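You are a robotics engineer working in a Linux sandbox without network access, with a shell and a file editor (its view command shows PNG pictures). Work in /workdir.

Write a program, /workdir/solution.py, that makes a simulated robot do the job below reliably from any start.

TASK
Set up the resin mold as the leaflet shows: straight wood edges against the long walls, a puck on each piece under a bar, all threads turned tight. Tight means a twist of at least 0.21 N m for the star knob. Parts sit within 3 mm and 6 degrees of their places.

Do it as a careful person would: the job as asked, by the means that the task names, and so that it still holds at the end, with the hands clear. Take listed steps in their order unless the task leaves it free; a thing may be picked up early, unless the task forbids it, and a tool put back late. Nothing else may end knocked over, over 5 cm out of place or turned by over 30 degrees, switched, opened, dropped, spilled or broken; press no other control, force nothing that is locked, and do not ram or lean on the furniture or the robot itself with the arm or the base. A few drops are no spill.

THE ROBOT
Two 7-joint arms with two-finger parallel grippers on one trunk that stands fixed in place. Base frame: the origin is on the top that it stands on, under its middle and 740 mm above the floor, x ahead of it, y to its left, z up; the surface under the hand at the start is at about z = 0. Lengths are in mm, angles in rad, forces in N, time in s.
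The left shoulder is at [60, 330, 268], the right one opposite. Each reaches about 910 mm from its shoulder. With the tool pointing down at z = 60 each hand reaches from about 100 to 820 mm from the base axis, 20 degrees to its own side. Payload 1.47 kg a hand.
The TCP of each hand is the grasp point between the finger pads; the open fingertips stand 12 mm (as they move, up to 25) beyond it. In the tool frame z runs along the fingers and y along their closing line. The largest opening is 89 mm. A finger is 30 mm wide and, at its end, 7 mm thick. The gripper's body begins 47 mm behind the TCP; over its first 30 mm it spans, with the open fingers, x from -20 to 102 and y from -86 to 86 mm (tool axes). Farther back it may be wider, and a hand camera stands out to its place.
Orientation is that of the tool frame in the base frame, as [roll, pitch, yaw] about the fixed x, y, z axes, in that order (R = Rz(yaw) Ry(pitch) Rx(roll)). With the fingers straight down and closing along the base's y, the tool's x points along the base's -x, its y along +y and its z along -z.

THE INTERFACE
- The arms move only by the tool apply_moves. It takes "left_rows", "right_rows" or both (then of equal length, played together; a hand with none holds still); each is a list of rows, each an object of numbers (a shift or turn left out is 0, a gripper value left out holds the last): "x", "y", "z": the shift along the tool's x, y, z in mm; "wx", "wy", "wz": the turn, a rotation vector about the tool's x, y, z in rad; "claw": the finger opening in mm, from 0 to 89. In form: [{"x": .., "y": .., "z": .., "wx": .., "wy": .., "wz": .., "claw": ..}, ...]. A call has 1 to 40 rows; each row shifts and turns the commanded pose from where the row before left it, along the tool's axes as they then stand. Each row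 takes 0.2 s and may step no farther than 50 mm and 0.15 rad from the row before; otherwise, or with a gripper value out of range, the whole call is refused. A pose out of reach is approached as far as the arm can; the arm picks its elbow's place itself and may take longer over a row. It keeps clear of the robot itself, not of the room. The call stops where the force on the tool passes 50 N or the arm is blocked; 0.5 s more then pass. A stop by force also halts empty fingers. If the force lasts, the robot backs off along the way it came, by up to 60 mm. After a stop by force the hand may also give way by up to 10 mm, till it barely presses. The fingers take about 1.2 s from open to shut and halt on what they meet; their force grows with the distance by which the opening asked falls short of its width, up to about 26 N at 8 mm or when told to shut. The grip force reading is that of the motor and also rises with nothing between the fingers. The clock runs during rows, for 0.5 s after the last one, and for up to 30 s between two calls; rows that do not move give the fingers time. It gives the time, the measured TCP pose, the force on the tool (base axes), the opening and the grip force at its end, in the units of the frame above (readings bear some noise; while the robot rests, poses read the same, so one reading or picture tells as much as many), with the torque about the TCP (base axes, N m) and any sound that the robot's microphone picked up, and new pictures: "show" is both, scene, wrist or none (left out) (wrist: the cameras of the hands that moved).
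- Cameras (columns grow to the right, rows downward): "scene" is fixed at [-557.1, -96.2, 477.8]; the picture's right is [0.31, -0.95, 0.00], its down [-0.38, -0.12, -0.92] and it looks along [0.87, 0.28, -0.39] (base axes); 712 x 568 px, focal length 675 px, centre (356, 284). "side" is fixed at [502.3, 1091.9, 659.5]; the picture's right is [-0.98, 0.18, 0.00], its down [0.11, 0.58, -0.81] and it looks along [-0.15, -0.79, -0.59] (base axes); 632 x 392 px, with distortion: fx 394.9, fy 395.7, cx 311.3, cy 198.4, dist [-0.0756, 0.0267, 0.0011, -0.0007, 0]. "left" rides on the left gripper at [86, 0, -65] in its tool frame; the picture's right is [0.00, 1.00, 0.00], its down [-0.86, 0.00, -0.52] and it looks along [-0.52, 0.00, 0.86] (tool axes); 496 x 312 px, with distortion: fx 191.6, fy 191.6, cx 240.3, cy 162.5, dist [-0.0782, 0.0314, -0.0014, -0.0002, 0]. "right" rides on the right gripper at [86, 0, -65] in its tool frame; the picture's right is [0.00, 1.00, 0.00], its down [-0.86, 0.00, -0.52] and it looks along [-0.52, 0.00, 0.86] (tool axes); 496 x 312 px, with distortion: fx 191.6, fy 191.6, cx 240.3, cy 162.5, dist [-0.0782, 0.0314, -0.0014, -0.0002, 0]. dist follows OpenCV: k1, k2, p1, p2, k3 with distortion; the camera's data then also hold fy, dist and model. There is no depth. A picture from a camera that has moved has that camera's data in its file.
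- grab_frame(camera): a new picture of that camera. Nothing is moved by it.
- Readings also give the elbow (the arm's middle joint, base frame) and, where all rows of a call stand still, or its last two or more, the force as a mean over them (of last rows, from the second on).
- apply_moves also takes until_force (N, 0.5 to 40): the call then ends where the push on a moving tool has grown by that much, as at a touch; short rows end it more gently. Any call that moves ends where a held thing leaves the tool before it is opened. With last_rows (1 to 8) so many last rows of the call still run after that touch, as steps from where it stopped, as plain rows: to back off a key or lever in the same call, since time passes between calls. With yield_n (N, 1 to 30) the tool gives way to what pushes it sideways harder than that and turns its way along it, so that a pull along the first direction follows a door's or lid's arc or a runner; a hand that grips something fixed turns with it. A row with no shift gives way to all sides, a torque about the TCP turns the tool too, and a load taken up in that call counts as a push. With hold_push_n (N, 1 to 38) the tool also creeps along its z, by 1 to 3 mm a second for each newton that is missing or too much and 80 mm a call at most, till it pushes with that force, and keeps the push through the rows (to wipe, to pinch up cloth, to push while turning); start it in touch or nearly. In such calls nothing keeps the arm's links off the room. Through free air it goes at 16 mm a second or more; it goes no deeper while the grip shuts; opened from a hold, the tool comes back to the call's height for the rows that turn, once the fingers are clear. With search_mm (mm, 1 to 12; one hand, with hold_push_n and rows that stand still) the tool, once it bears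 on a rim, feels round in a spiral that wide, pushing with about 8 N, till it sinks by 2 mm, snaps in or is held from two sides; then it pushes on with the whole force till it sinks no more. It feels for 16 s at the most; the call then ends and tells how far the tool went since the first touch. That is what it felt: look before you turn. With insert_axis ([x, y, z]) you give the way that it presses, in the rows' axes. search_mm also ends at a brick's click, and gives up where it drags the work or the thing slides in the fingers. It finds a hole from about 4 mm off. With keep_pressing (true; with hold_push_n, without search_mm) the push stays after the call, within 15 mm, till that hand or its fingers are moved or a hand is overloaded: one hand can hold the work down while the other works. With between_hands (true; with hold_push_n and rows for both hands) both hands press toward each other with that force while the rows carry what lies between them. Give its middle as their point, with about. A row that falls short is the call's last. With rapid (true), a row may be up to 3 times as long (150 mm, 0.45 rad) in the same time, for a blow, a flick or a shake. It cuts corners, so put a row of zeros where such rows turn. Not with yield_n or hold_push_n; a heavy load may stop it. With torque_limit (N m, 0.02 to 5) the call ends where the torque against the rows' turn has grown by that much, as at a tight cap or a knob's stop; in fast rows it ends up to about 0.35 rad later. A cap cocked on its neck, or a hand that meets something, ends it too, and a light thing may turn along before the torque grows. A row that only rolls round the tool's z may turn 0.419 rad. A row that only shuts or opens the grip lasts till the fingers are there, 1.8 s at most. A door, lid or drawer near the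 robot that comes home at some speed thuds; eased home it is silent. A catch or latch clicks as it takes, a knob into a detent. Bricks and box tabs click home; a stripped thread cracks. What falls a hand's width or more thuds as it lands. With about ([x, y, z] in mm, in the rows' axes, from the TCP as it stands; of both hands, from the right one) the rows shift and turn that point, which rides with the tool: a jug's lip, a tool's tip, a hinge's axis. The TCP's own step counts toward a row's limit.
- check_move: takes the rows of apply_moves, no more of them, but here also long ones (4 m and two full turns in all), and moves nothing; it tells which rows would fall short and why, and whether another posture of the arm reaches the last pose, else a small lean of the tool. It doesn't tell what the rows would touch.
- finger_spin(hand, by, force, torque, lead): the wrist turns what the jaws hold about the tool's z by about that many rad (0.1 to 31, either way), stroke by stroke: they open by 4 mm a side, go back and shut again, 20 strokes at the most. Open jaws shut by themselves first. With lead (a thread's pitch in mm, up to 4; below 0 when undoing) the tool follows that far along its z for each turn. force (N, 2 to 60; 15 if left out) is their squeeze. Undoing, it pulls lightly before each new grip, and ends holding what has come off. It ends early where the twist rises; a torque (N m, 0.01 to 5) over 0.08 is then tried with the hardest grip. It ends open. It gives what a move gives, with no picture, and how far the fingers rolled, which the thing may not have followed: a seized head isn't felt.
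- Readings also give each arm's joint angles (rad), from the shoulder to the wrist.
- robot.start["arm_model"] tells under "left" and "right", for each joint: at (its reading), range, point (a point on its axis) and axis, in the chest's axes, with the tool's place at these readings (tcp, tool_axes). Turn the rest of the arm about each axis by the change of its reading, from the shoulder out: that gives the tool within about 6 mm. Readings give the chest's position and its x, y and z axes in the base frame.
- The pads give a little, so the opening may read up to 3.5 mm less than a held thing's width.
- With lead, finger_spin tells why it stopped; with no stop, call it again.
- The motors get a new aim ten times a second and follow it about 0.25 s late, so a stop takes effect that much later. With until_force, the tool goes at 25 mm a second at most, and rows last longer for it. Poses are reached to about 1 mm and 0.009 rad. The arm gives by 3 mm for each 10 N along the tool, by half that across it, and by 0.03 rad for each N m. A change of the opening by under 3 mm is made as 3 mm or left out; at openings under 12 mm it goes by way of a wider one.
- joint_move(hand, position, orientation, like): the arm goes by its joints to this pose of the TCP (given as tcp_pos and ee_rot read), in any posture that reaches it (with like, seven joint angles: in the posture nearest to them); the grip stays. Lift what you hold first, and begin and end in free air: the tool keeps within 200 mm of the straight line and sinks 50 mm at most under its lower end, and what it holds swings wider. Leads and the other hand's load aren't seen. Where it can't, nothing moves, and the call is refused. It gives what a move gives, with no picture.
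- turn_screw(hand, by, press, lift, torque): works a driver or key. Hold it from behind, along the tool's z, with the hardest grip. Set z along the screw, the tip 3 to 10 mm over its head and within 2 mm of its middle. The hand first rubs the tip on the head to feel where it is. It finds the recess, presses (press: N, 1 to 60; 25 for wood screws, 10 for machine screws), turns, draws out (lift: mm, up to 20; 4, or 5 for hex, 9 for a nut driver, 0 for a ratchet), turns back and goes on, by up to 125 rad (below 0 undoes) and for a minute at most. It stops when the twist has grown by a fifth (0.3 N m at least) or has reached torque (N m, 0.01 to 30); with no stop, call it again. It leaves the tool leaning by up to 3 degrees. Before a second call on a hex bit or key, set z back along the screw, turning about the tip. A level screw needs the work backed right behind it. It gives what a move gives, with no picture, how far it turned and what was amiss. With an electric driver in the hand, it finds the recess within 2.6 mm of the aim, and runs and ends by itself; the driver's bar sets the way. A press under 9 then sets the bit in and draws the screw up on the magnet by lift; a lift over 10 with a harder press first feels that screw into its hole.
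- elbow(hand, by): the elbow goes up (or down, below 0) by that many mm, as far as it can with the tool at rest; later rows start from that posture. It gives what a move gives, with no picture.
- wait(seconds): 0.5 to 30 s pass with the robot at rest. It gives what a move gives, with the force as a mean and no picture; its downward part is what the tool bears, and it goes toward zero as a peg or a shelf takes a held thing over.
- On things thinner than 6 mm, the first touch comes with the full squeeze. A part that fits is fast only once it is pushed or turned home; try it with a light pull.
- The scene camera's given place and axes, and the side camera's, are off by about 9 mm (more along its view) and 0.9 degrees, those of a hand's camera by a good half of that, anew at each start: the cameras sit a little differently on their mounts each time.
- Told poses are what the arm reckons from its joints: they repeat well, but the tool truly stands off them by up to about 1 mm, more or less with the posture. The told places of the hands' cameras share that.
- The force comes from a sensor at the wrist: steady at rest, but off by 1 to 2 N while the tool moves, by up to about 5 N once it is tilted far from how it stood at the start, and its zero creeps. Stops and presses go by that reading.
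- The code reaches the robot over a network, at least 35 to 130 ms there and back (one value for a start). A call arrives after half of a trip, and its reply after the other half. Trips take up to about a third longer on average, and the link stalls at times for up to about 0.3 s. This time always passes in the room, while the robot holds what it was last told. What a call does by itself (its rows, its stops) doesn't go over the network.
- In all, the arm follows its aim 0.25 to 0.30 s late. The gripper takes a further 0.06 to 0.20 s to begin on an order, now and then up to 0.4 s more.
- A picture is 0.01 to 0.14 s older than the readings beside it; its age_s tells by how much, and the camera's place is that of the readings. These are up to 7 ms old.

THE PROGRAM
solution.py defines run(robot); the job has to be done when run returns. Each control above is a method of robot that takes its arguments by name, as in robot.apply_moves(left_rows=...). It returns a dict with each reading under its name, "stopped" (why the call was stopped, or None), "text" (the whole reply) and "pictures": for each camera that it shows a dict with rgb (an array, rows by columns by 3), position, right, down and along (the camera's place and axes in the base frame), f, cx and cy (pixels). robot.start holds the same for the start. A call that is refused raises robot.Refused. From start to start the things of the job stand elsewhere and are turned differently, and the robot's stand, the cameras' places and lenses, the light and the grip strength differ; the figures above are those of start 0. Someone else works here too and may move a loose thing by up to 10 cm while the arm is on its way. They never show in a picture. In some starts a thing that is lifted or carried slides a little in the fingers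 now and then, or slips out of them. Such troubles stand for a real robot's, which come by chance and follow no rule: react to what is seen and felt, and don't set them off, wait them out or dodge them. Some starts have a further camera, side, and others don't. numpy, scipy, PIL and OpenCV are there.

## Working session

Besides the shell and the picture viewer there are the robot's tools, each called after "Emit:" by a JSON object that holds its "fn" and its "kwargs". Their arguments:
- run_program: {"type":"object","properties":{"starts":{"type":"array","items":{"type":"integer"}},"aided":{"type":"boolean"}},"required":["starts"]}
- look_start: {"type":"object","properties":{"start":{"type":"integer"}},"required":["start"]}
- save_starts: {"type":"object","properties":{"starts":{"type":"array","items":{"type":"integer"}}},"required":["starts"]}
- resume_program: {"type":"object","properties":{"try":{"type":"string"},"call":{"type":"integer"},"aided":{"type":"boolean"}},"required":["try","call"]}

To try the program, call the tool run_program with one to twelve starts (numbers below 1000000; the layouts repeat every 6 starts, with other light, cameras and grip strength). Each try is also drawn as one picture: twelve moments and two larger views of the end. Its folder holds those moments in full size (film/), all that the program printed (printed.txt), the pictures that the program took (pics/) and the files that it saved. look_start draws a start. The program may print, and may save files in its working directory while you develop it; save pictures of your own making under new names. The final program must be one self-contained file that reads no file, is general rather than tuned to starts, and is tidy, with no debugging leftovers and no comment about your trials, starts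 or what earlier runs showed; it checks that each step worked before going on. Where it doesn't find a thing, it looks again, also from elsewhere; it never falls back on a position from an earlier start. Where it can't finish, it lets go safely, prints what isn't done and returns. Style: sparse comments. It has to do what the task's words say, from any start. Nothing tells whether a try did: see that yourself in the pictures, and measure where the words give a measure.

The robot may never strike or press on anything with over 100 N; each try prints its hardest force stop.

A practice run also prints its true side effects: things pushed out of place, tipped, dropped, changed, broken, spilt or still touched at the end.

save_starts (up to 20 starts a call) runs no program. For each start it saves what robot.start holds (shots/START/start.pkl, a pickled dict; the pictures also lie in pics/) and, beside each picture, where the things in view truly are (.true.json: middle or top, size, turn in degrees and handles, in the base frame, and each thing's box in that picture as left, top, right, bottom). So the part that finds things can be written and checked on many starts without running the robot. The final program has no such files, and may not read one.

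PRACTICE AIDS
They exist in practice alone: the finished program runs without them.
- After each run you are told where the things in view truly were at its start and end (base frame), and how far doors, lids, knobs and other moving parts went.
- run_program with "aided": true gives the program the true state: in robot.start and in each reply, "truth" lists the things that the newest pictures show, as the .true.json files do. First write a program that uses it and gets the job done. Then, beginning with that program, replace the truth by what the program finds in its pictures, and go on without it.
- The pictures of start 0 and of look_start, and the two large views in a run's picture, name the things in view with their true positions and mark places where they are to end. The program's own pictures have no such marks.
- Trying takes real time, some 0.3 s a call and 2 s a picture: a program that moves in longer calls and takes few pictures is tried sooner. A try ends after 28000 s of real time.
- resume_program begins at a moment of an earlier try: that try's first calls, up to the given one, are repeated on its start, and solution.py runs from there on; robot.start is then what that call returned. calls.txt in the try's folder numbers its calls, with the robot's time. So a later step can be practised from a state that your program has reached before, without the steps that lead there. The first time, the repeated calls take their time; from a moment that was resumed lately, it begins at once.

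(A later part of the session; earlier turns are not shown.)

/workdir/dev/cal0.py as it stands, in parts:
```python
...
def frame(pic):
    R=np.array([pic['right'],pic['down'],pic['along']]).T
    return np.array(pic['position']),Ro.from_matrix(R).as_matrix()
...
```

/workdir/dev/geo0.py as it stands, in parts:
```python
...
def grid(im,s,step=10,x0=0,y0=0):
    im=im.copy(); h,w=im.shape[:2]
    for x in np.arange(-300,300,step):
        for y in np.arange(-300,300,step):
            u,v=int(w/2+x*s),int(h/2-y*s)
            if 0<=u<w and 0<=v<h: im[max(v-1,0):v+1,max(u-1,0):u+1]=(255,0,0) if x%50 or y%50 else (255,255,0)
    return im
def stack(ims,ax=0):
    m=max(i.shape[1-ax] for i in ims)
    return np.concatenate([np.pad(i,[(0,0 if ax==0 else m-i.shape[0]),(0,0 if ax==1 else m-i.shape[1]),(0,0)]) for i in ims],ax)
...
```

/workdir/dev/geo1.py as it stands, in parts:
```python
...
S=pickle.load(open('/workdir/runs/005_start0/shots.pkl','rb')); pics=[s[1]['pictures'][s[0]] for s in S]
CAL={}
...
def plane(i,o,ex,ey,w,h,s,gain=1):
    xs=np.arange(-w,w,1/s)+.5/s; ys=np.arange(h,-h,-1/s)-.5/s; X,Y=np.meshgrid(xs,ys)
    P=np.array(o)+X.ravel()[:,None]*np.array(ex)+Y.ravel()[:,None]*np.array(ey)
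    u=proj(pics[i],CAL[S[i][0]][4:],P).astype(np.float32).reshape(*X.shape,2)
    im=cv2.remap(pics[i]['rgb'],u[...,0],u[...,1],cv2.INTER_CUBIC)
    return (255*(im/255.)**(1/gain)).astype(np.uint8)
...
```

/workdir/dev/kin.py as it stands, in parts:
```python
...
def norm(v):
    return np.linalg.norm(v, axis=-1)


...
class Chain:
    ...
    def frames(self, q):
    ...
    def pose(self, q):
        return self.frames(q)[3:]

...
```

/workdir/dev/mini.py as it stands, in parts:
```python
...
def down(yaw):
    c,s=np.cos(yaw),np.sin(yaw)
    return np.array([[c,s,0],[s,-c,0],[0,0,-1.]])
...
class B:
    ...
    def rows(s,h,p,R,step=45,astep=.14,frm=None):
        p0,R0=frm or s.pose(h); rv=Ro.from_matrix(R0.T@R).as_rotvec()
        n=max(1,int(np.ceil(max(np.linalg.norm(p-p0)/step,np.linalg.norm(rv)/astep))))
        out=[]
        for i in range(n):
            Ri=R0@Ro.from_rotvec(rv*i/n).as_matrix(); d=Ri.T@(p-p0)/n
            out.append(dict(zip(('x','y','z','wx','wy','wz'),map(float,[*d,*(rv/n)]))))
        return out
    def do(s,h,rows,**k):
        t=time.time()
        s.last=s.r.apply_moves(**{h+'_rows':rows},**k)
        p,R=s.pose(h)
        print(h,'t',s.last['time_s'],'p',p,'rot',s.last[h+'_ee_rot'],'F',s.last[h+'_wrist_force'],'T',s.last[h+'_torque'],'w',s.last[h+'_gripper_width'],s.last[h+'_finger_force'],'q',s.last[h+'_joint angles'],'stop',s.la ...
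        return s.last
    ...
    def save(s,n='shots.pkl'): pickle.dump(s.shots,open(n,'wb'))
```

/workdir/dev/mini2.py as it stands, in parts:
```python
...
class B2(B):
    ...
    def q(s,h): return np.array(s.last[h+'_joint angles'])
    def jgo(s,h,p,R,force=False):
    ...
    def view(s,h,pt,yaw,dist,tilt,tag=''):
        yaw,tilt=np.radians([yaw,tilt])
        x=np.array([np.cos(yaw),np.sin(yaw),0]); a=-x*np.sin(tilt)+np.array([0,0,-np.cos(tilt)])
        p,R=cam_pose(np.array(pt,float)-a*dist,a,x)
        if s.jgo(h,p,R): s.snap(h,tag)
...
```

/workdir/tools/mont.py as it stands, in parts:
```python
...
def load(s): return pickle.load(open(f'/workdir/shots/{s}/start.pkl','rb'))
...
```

View /workdir/view/a.png

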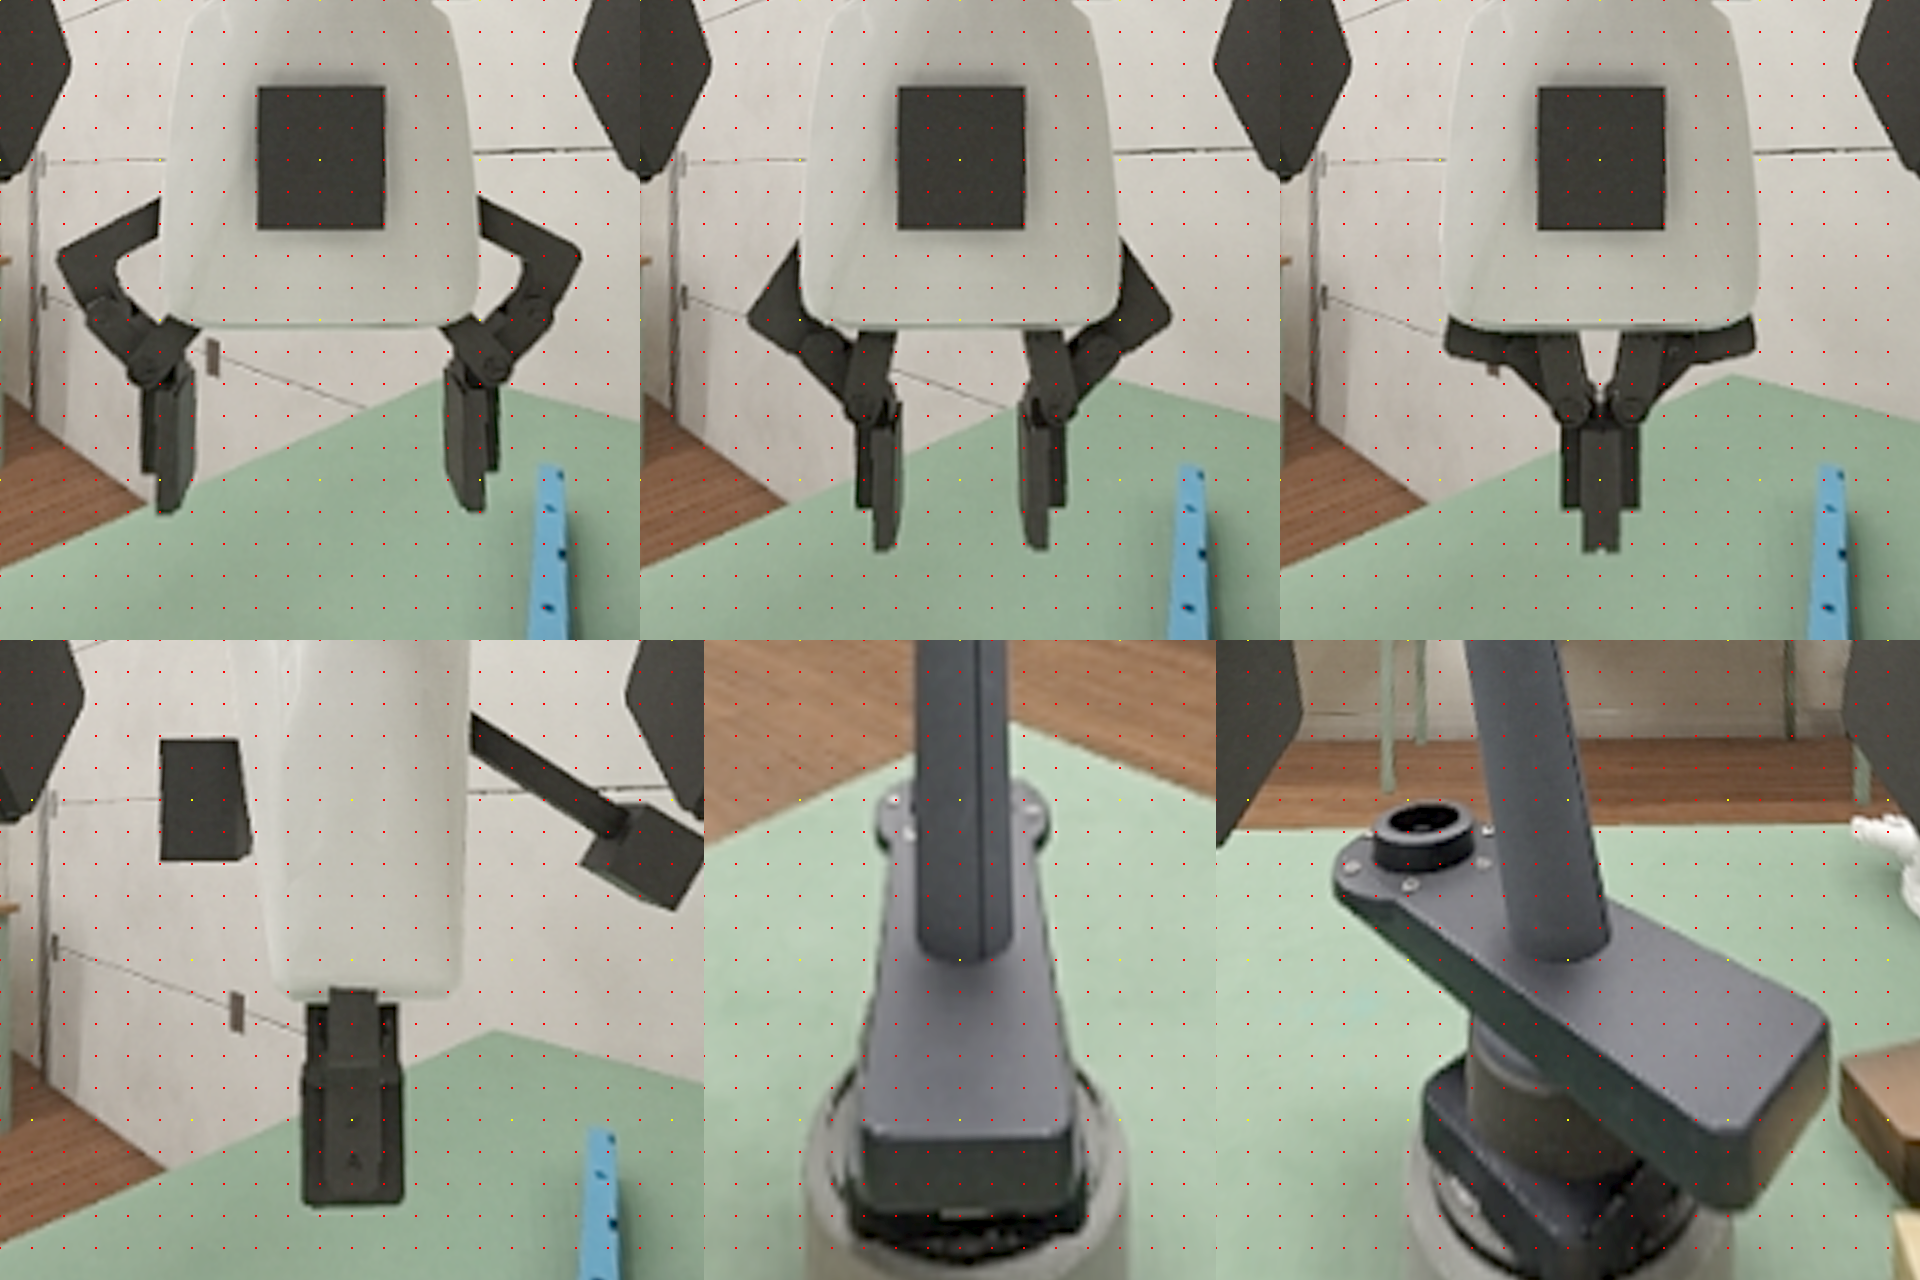

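View /workdir/view/b.png

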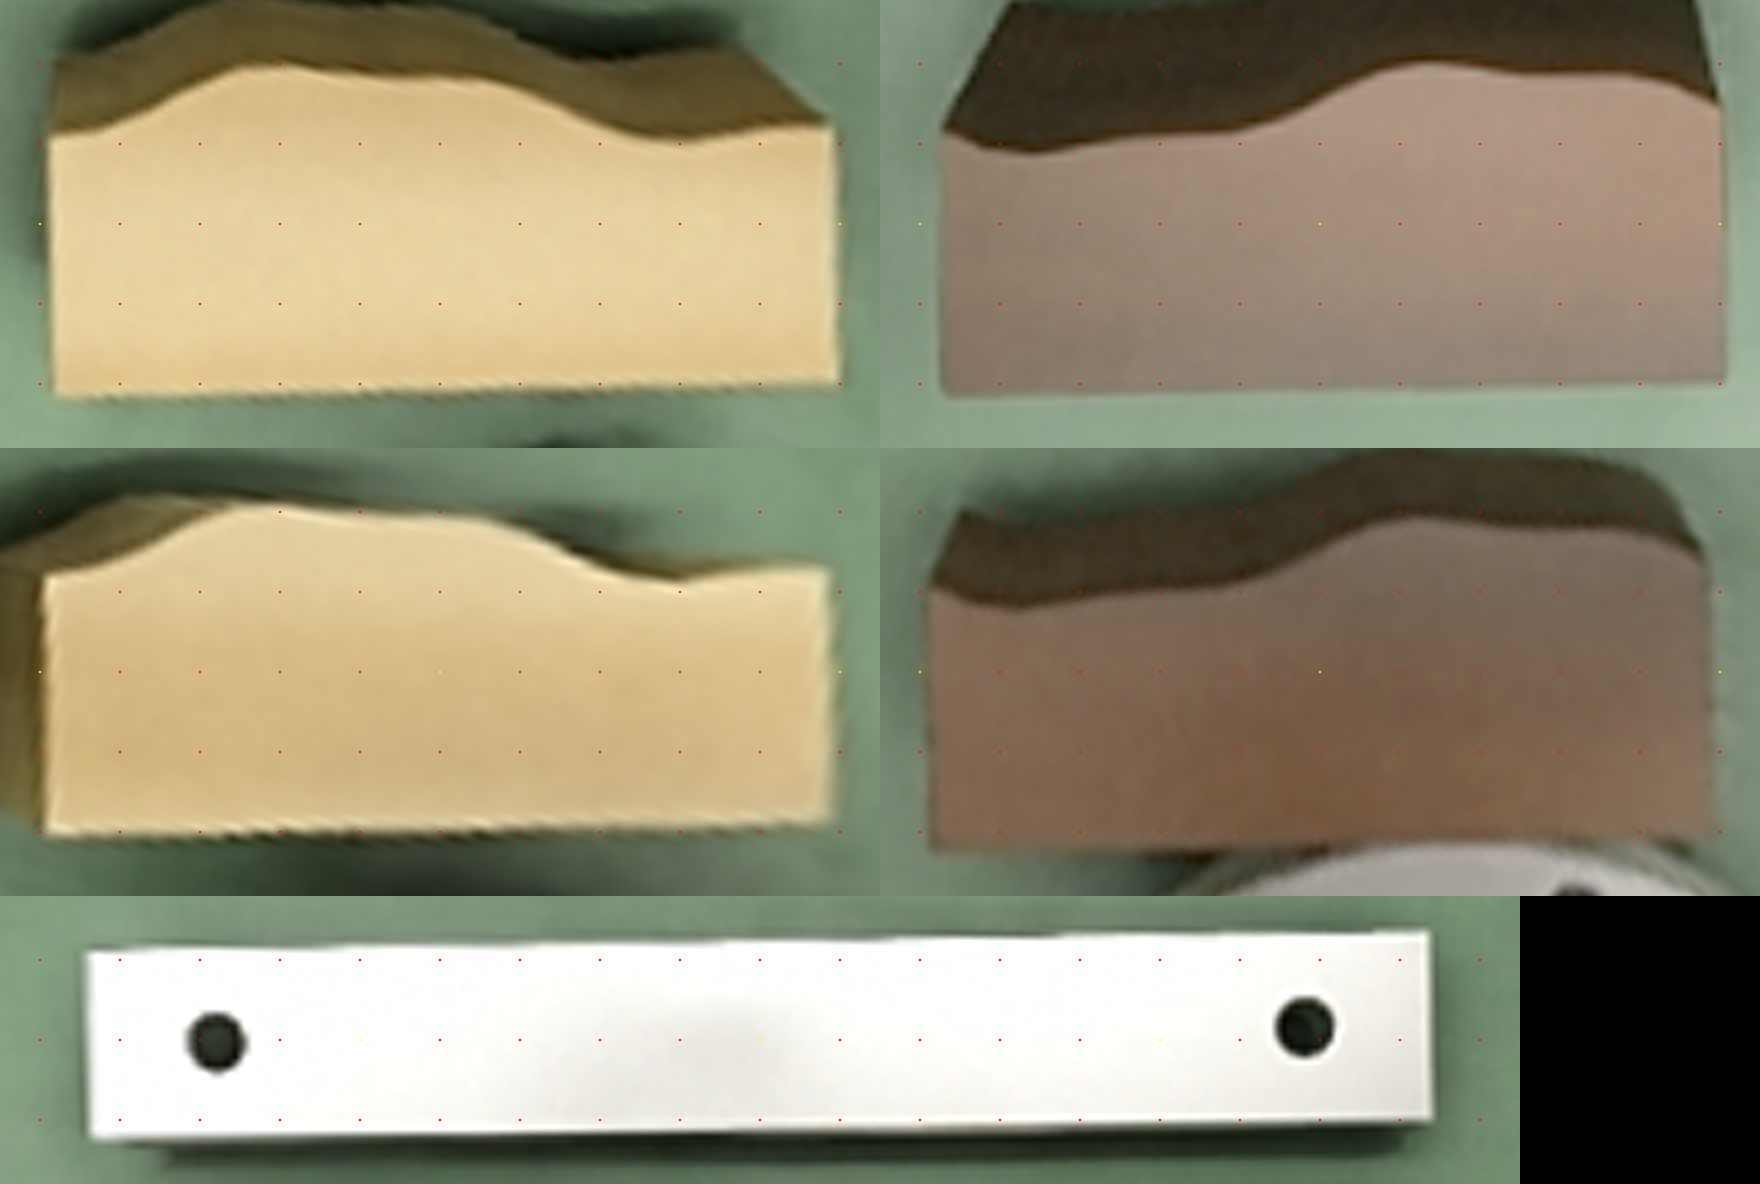

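```bash
cd /workdir
cat > dev/geo2.py <<'E'
from geo1 import *
r=np.radians
def top(i,p,a,z,w,h,s,g=1,st=10): return grid(plane(i,[*p,z],[np.cos(r(a)),np.sin(r(a)),0],[-np.sin(r(a)),np.cos(r(a)),0],w,h,s,g),s,st)
def ray(i,u,v):
    pic=pics[i]; c=CAL[S[i][0]][4:]; p,R=frame(pic); p=p+R@c[:3]; R=R@Ro.from_rotvec(c[3:6]).as_matrix()
    K=np.array([[pic['f'],0,pic['cx']],[0,pic['f'],pic['cy']],[0,0,1]]); x=cv2.undistortPoints(np.array([[[u,v]]],float),K,np.array(pic['dist']))[0,0]
    d=R@[*x,1]; return p,d/np.linalg.norm(d)
def tri(rs):
    A=sum(np.eye(3)-np.outer(r,r) for o,r in rs); b=sum((np.eye(3)-np.outer(r,r))@o for o,r in rs); return np.linalg.solve(A,b)
k=tri([ray(31,297.5,50),ray(32,191,48),ray(33,115,104)]); print('knob hole',k)
k2=tri([ray(31,141.5,166.5),ray(32,184,193)]); print(k2)
k3=tri([ray(41,59,34),ray(42,151,35),ray(43,52,35),ray(44,247,139)]); print(k3)
def side(i,p,w,zc,h,s,g):
    d=np.array(p[:2])-pics[i]['position'][:2]; d/=np.linalg.norm(d); return grid(plane(i,[p[0],p[1],zc],[d[1],-d[0],0],[0,0,1],w,h,s,g),s,5)
A=[top(31,k[:2],0,k[2],22,22,9,2,5),top(32,k[:2],0,k[2],22,22,9,2,5),top(42,k3[:2],0,k3[2],22,22,9,2,5),side(33,k,22,10,22,9,2),side(33,k2,22,10,22,9,2)]
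B=[top(i,[0,0],0,105,100,60,3,1.6) for i in (47,48,46)]
cv2.imwrite('/workdir/view/a.png',stack([stack(A,1),stack(B,1)])[...,::-1])
# wood outlines
for i,p,a,nm in ((43,[124,81],-143,'maple'),(42,[124,81],-143,'maple'),(42,[80,147],-121,'walnut'),(44,[139,281],-133,'walnut')):
    im=plane(i,[*p,24],[np.cos(r(a)),np.sin(r(a)),0],[-np.sin(r(a)),np.cos(r(a)),0],55,28,8).astype(float)
    L=cv2.GaussianBlur(im[...,0],(0,0),2); G=cv2.GaussianBlur(im[...,0]-im[...,1],(0,0),2)
    gy=np.gradient(L,axis=0); gg=np.gradient(G,axis=0)
    xs=np.arange(-45,46,5); out=[]
    gx=np.gradient(G,axis=1)[300]; x0=gx[20:90].argmax()+20; x1=gx[-90:-20].argmin()+len(gx)-90; xc=(x0+x1)/2
    for x in xs:
        c=int(xc+x*8); t=gy[40:175,c].argmax()+40; b=gg[360:420,c].argmin()+360; out.append((b-t)/8)
    print(nm,(x1-x0)/8,np.round(out,1).tolist())
# leaflet
BL,BR,TR,TL=map(np.array,([607.6,223,8],[305.6,-74.8,8],[392.3,-173.4,270],[707.4,115,270]))
idx=[i for i,s in enumerate(S) if s[3]=='leaf']
u=(BR-BL)/np.linalg.norm(BR-BL); v=(TL+TR)-(BL+BR); v-=u*(v@u); v/=np.linalg.norm(v)
def sr(ii,fu,fv,w,h,s):
    ims=[plane(i,BL+u*424*fu+v*297*fv,u,v,w,h,s).astype(np.float32) for i in ii]; acc=ims[0].copy()
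    for im in ims[1:]:
        H=np.eye(3,dtype=np.float32); _,H=cv2.findTransformECC(ims[0].mean(2),im.mean(2),H,cv2.MOTION_HOMOGRAPHY,(3,80,1e-6),None,9)
        acc+=cv2.warpPerspective(im,H,im.shape[1::-1],flags=cv2.INTER_CUBIC+cv2.WARP_INVERSE_MAP,borderMode=cv2.BORDER_REPLICATE)
    acc/=len(ims); acc=acc+1.2*(acc-cv2.GaussianBlur(acc,(0,0),s*.8)); return np.clip(acc*1.15,0,255).astype(np.uint8)
A=[sr(idx[0:3],.375,.45,50,36,9),sr(idx[3:6],.62,.45,50,36,9)]
B=[sr(idx[6:9],.745,.16,50,36,9),sr(idx[9:12],.26,.16,50,36,9)]
cv2.imwrite('/workdir/view/b.png',stack([stack(A,1),stack(B,1)])[...,::-1])
E
cd dev; python3 geo2.py
```

```text
knob hole [376.475 439.226  20.508]
[295.91  358.69   14.746]
[175.54  194.461  17.414]
maple 99.125 [33.2, 34.5, 36.5, 39.2, 40.8, 40.8, 40.5, 39.6, 39.0, 39.4, 38.6, 36.9, 35.0, 32.4, 31.2, 30.5, 31.6, 31.9, 32.4]
maple 92.375 [32.4, 33.5, 35.2, 37.5, 39.9, 40.8, 40.8, 39.6, 39.5, 39.1, 39.0, 38.0, 36.1, 33.5, 31.9, 30.8, 30.9, 31.6, 32.5]
walnut 98.375 [31.5, 30.1, 30.0, 31.1, 31.8, 32.0, 31.9, 32.8, 34.1, 36.8, 39.5, 40.6, 40.4, 39.8, 39.1, 38.9, 38.9, 38.1, 36.2]
walnut 98.0 [31.4, 30.6, 30.5, 30.8, 31.9, 32.4, 32.8, 32.5, 34.0, 36.4, 39.0, 40.2, 40.5, 40.0, 39.4, 39.0, 39.0, 38.1, 36.8]
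```

View /workdir/view/a.png

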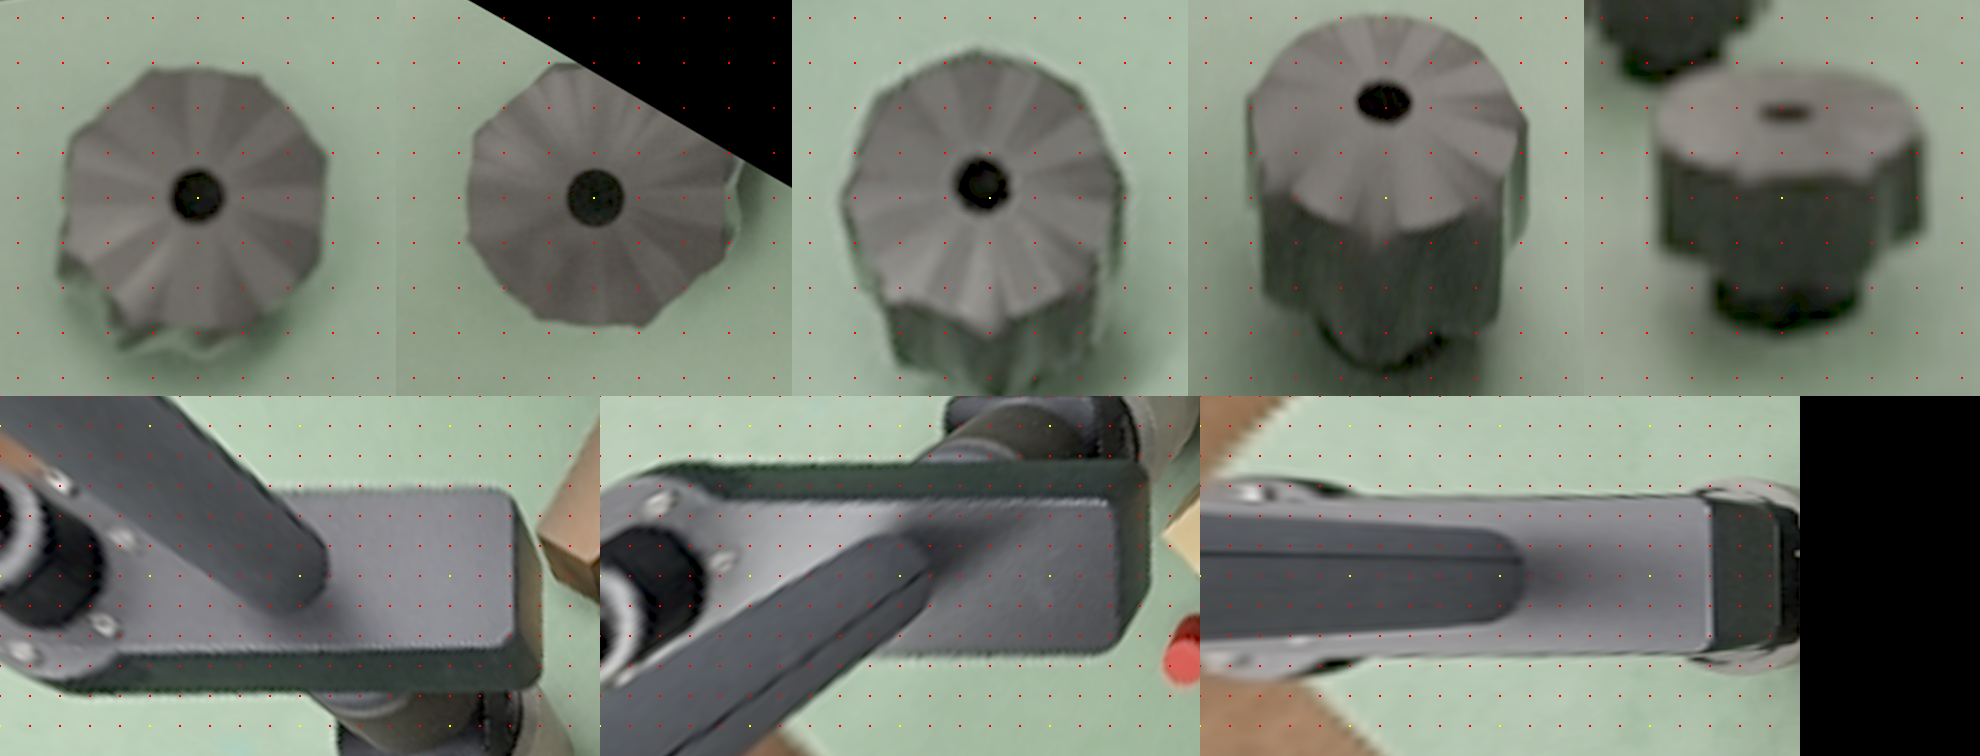

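View /workdir/view/b.png

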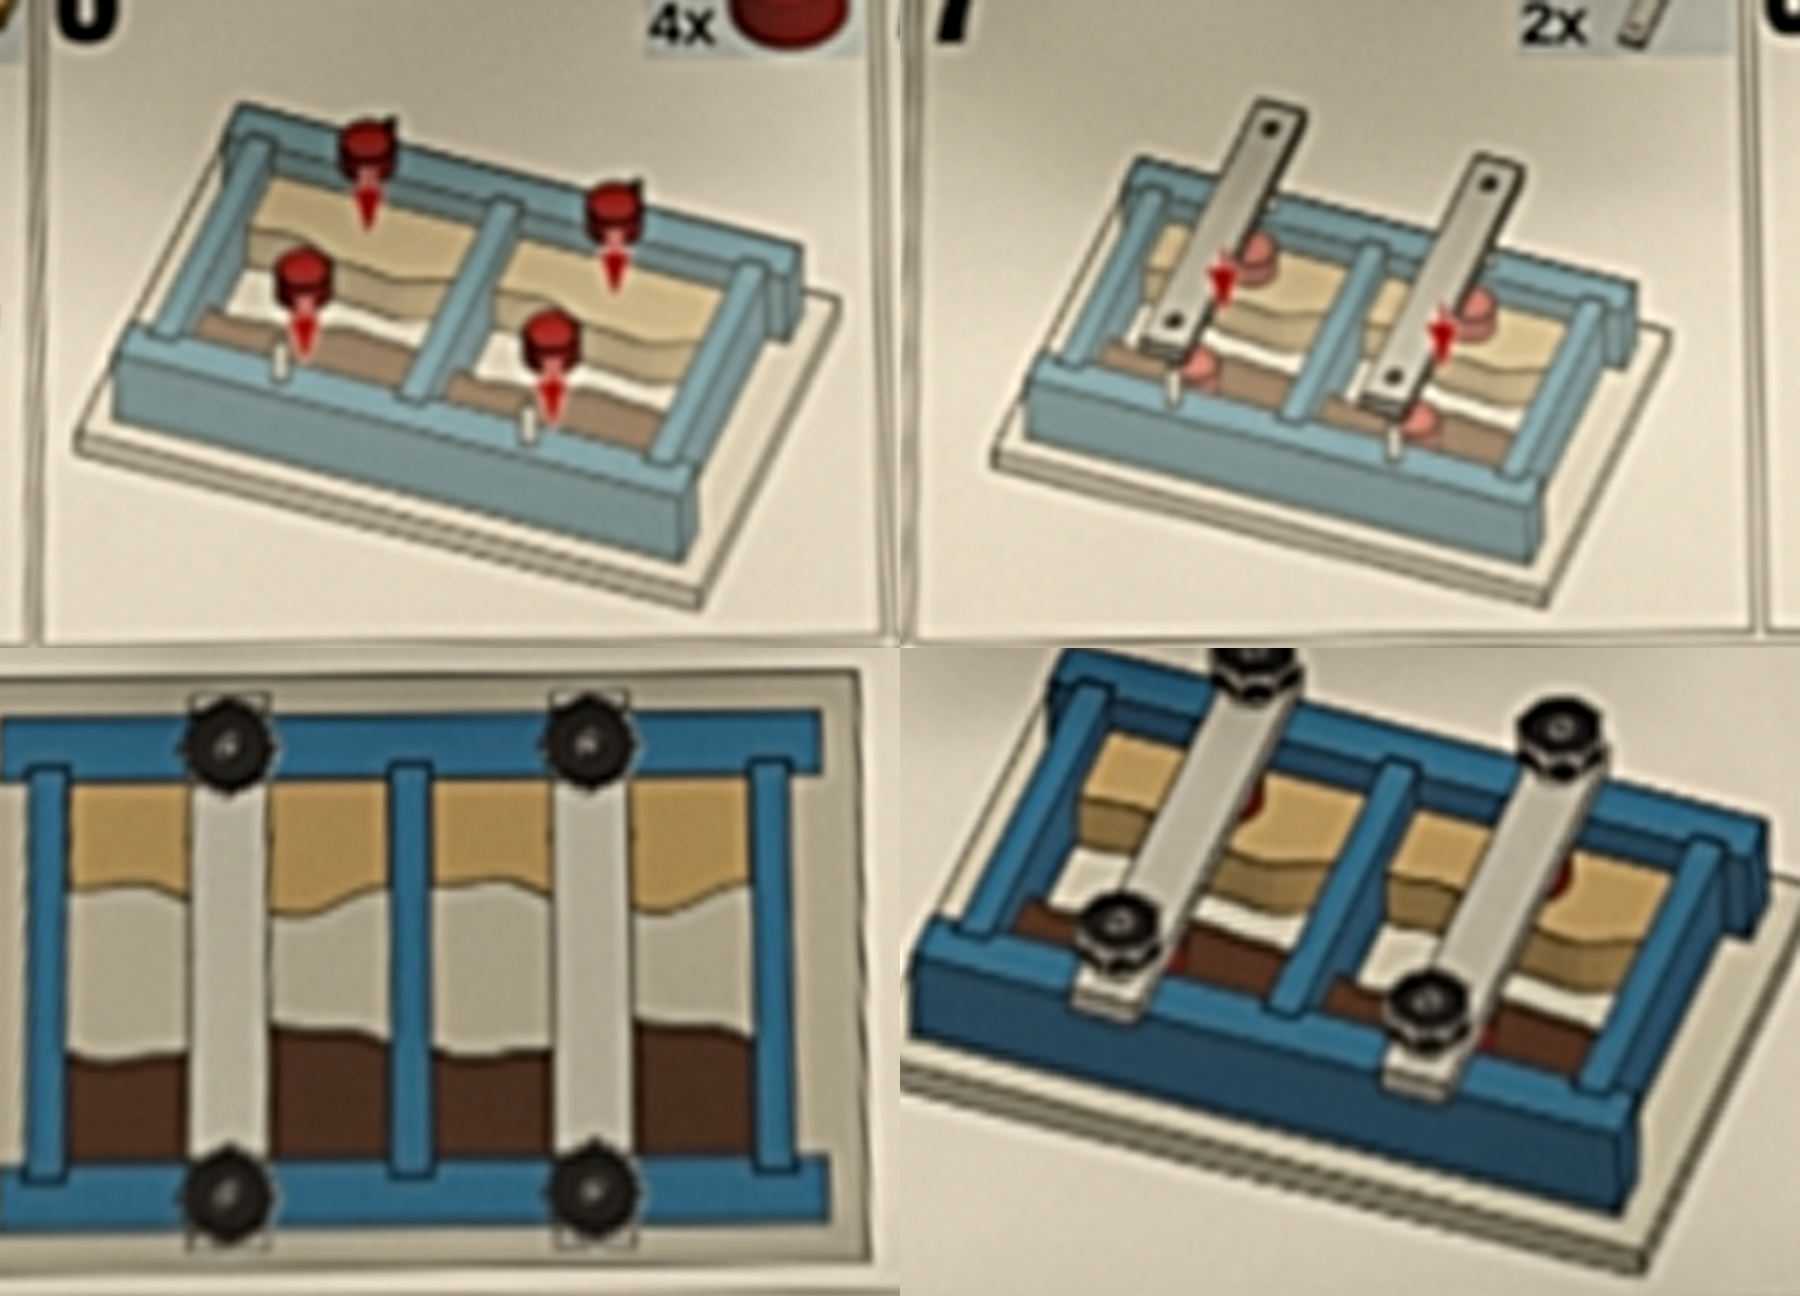

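```bash
cd /workdir
cat > dev/ov.py <<'E'
from kin import *
import pickle,cv2,sys
# (link, from, to, radius); link frames at shoulder (-1,0,1), elbow (2,3), wrist (4,5)
CAPS=[(-1,(0,0,-262),(0,0,-110),47),(0,(0,0,-110),(0,45,0),47),(1,(0,-45,0),(0,-45,75),47),(1,(0,-45,75),(0,0,115),46),(1,(0,0,115),(0,0,190),46),
(2,(-52.5,0,-100),(-52.5,0,-60),46),(2,(-52.5,0,-60),(0,-35,0),45),(3,(0,40,0),(-77.5,25,70),43),(3,(-77.5,25,70),(-77.5,0,170),42),
(4,(0,0,-170),(0,45,-110),35),(4,(0,45,-110),(0,55,0),32),(5,(0,0,0),(-76,0,0),42),(5,(-76,0,0),(-76,0,100),40)]
def spheres(c,q):
    ax,e,w,p,R=c.frames(q); out=[]
    for l,a,b,r in CAPS:
        o=c.shoulder if l<2 else e if l<4 else w; M=np.eye(3) if l<0 else ax[l]
        for t in np.linspace(0,1,5): out.append([*(o+M@(np.array(a)*(1-t)+t*np.array(b))),r])
    return np.array(out)
def pj(pic,P):
    R=np.array([pic['right'],pic['down'],pic['along']]); X=(P-pic['position'])@R.T; x=X[:,:2]/X[:,2:]
    d=pic.get('dist',np.zeros(5)); r2=(x**2).sum(1)[:,None]; x=x*(1+d[0]*r2+d[1]*r2*r2)
    return x*pic['f']+[pic['cx'],pic['cy']],pic['f']/X[:,2]
ims=[]
for s,cam in ((0,'scene'),(4,'scene'),(3,'scene'),(1,'side'),(5,'side'),(2,'side')):
    d=pickle.load(open(f'/workdir/shots/{s}/start.pkl','rb')); pic=d['pictures'][cam]; im=pic['rgb'].copy()
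    for h in ('left','right'):
        S=spheres(Chain(d,h),d[h+'_joint angles']); u,k=pj(pic,S[:,:3]); m=np.zeros(im.shape[:2],np.uint8)
        for (x,y),r in zip(u,k*S[:,3]):
            if r>0: cv2.circle(m,(int(x),int(y)),int(r),1,-1)
        cv2.drawContours(im,cv2.findContours(m,cv2.RETR_LIST,1)[0],-1,(255,0,0),1)
    ims.append(cv2.resize(im,(660,int(im.shape[0]*660/im.shape[1]))))
cv2.imwrite('/workdir/view/a.png',np.vstack([np.hstack(ims[:3]),np.hstack(ims[3:])])[...,::-1])
E
cd dev; python3 ov.py
```

```text
(no output)
```

View /workdir/view/a.png

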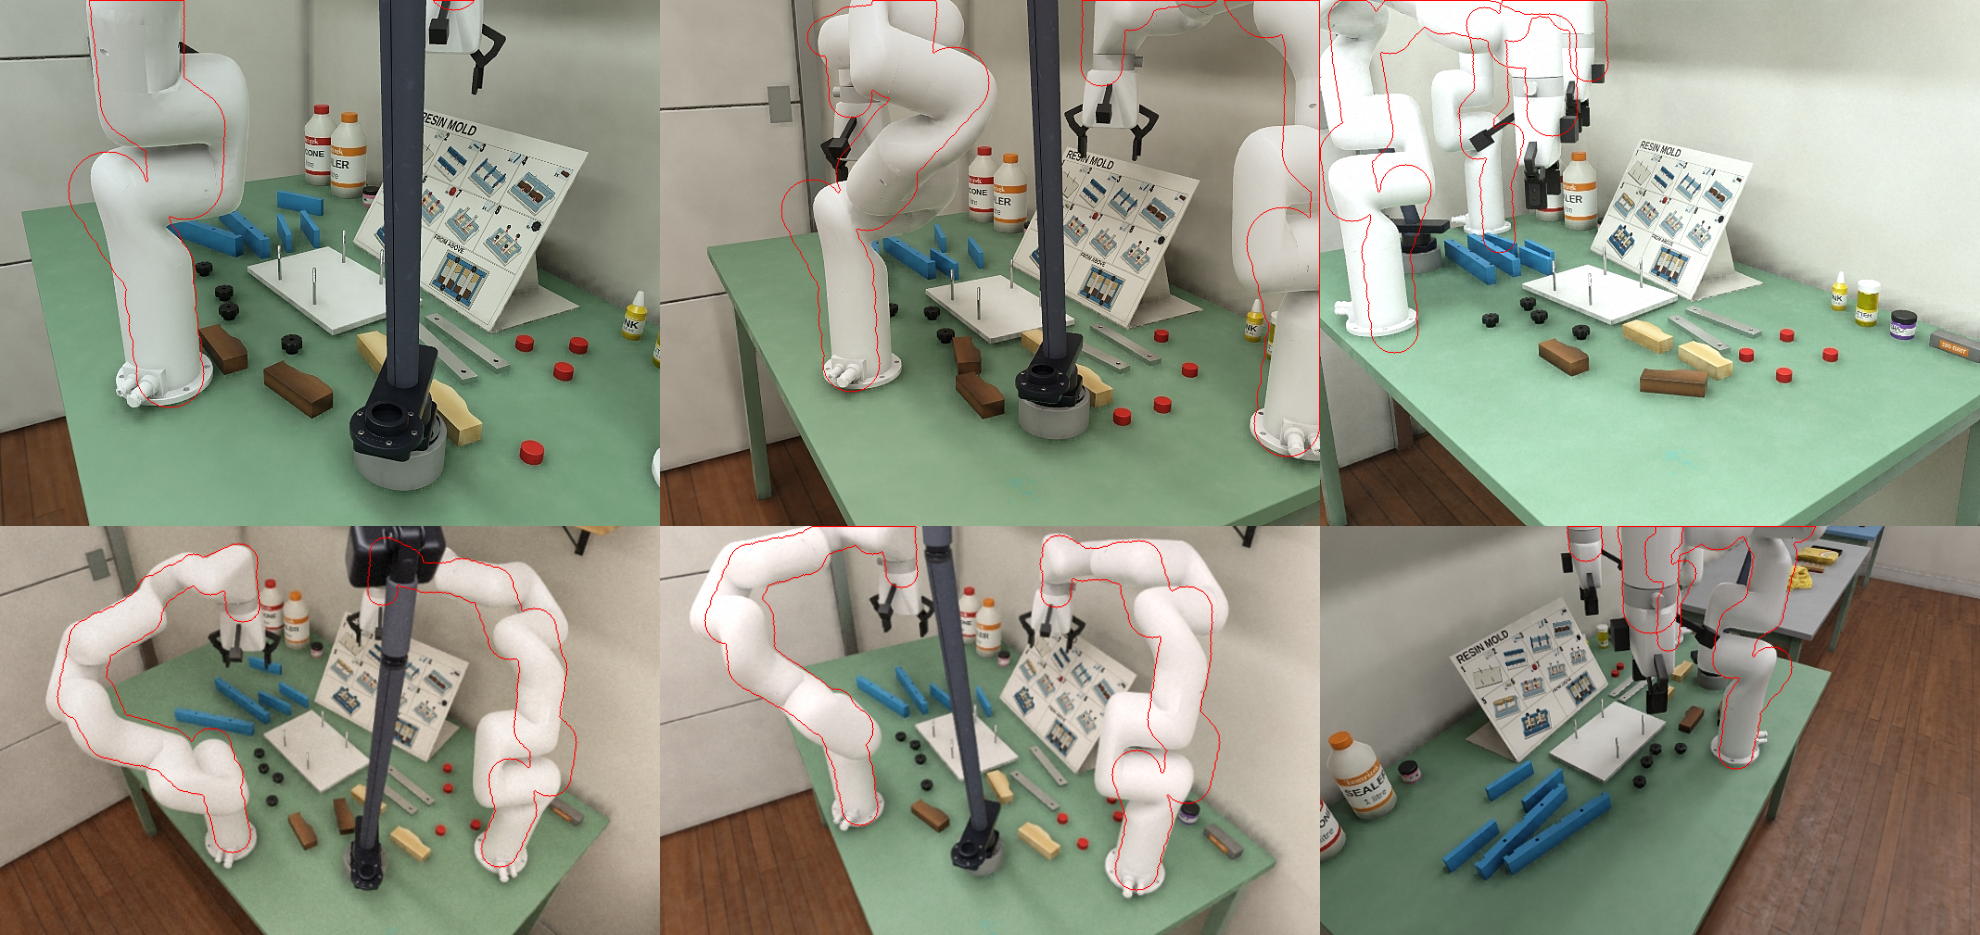

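```bash
cd /workdir/dev; python3 - <<'E'
s=open('ov.py').read()
i=s.index('CAPS=['); j=s.index('def spheres')
s=s[:i]+'''CAPS=[(-1,(0,0,-262),(0,0,-110),46),(0,(0,0,-110),(0,20,0),46),(1,(0,-72,0),(0,-72,95),46),(1,(0,-72,95),(0,0,115),46),(1,(0,0,115),(0,0,190),45),
(2,(-52.5,0,-100),(-52.5,0,-70),45),(2,(-52.5,0,-70),(0,20,0),44),(3,(0,-55,0),(-77.5,-35,70),43),(3,(-77.5,-35,70),(-77.5,0,100),42),(3,(-77.5,0,100),(-77.5,0,170),40),
(4,(0,0,-170),(0,40,-110),35),(4,(0,40,-110),(0,40,0),34),(5,(0,-25,0),(-76,0,0),42),(5,(-76,0,0),(-76,0,100),40)]
'''+s[j:]
s=s.replace("(np.array(a)*(1-t)+t*np.array(b)))","((np.array(a)*(1-t)+t*np.array(b))*[1,-c.sign[0],1]))")
s=s.replace("((0,'scene'),(4,'scene'),(3,'scene'),(1,'side'),(5,'side'),(2,'side'))","((1,'scene'),(4,'scene'),(3,'scene'),(1,'side'),(5,'side'),(7,'side'))")
open('ov.py','w').write(s)
E
python3 ov.py
```

```text
(no output)
```

View /workdir/view/a.png

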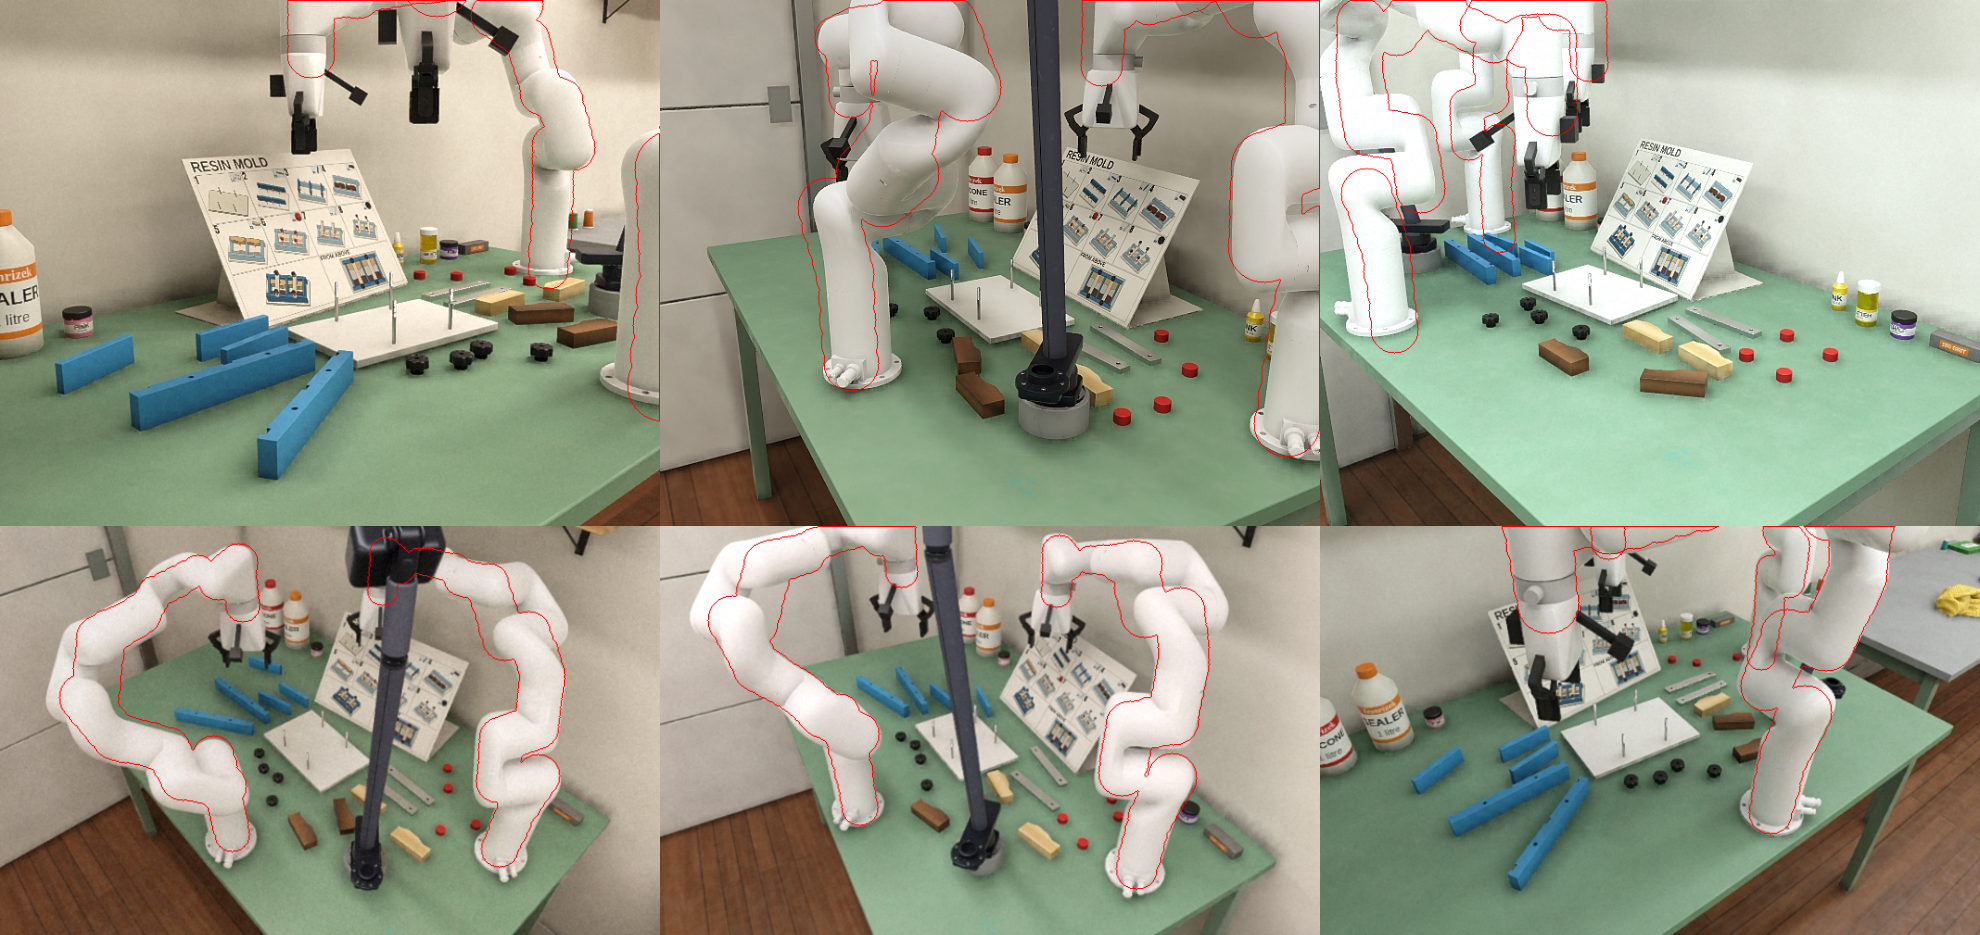

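```bash
cd /workdir
cat > solution.py <<'E'
import sys; sys.path.insert(0,'/workdir/dev')
from mini2 import *
def run(robot):
    b=B2(robot); r=np.radians; out=[]
    def probe(h,ways,tag=''):
        p0,R0=b.pose(h); rows=[]
        for p,R in ways:
            p=np.array(p,float); rows+=b.rows(h,p,R,step=1e4,astep=3,frm=(p0,R0)); p0,R0=p,R
        t=time.time(); a=robot.check_move(**{h+'_rows':rows}); out.append((h,b.q('left'),b.q('right'),b.last[h+'_gripper_width'],ways,a['text']))
        print(tag,'%.2fs'%(time.time()-t),a['text'])
    b.jgo('left',[400,500,350],down(r(20)))
    for w in (89,45):
        b.jgo('right',[250,-100,200],down(r(90))); b.do('right',[dict(claw=w)])
        for yaw in (0,90,180):
            for z in (30,150):
                R=down(r(yaw)); probe('right',[([250,0,z],R),([0,0,z],R)],f'w{w} front yaw{yaw} z{z}')
                probe('right',[([200,-150,z],R),([0,-150,z],R),([0,0,z],R)],f'w{w} side yaw{yaw} z{z}')
        for yaw in (0,45,135,180):
            R=down(r(yaw)); probe('right',[([260,130,30],R),([60,330,30],R)],f'w{w} other base yaw{yaw}')
            probe('right',[([260,-130,30],R),([60,-330,30],R)],f'w{w} own base yaw{yaw}')
    R=down(0); probe('right',[([400,-330,30],R),([900,-330,30],R)],'far')
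    R=down(r(90)); probe('right',[([300,200,30],R),([0,200,30],R)],'behind pole')
    R=down(r(90)); probe('right',[([300,0,30],R),([300,0,-50],R)],'table')
    pickle.dump(out,open('probe.pkl','wb'))
    # pictures of the right arm from the left hand
    b.jgo('right',[330,-30,120],down(r(90)))
    b.jgo('left',[380,330,330],down(r(60)))
    b.view('left',[260,-110,350],70,520,75,'arm')
    b.view('left',[260,-110,380],30,420,60,'arm')
    b.save()
E
```

```text
(no output)
```

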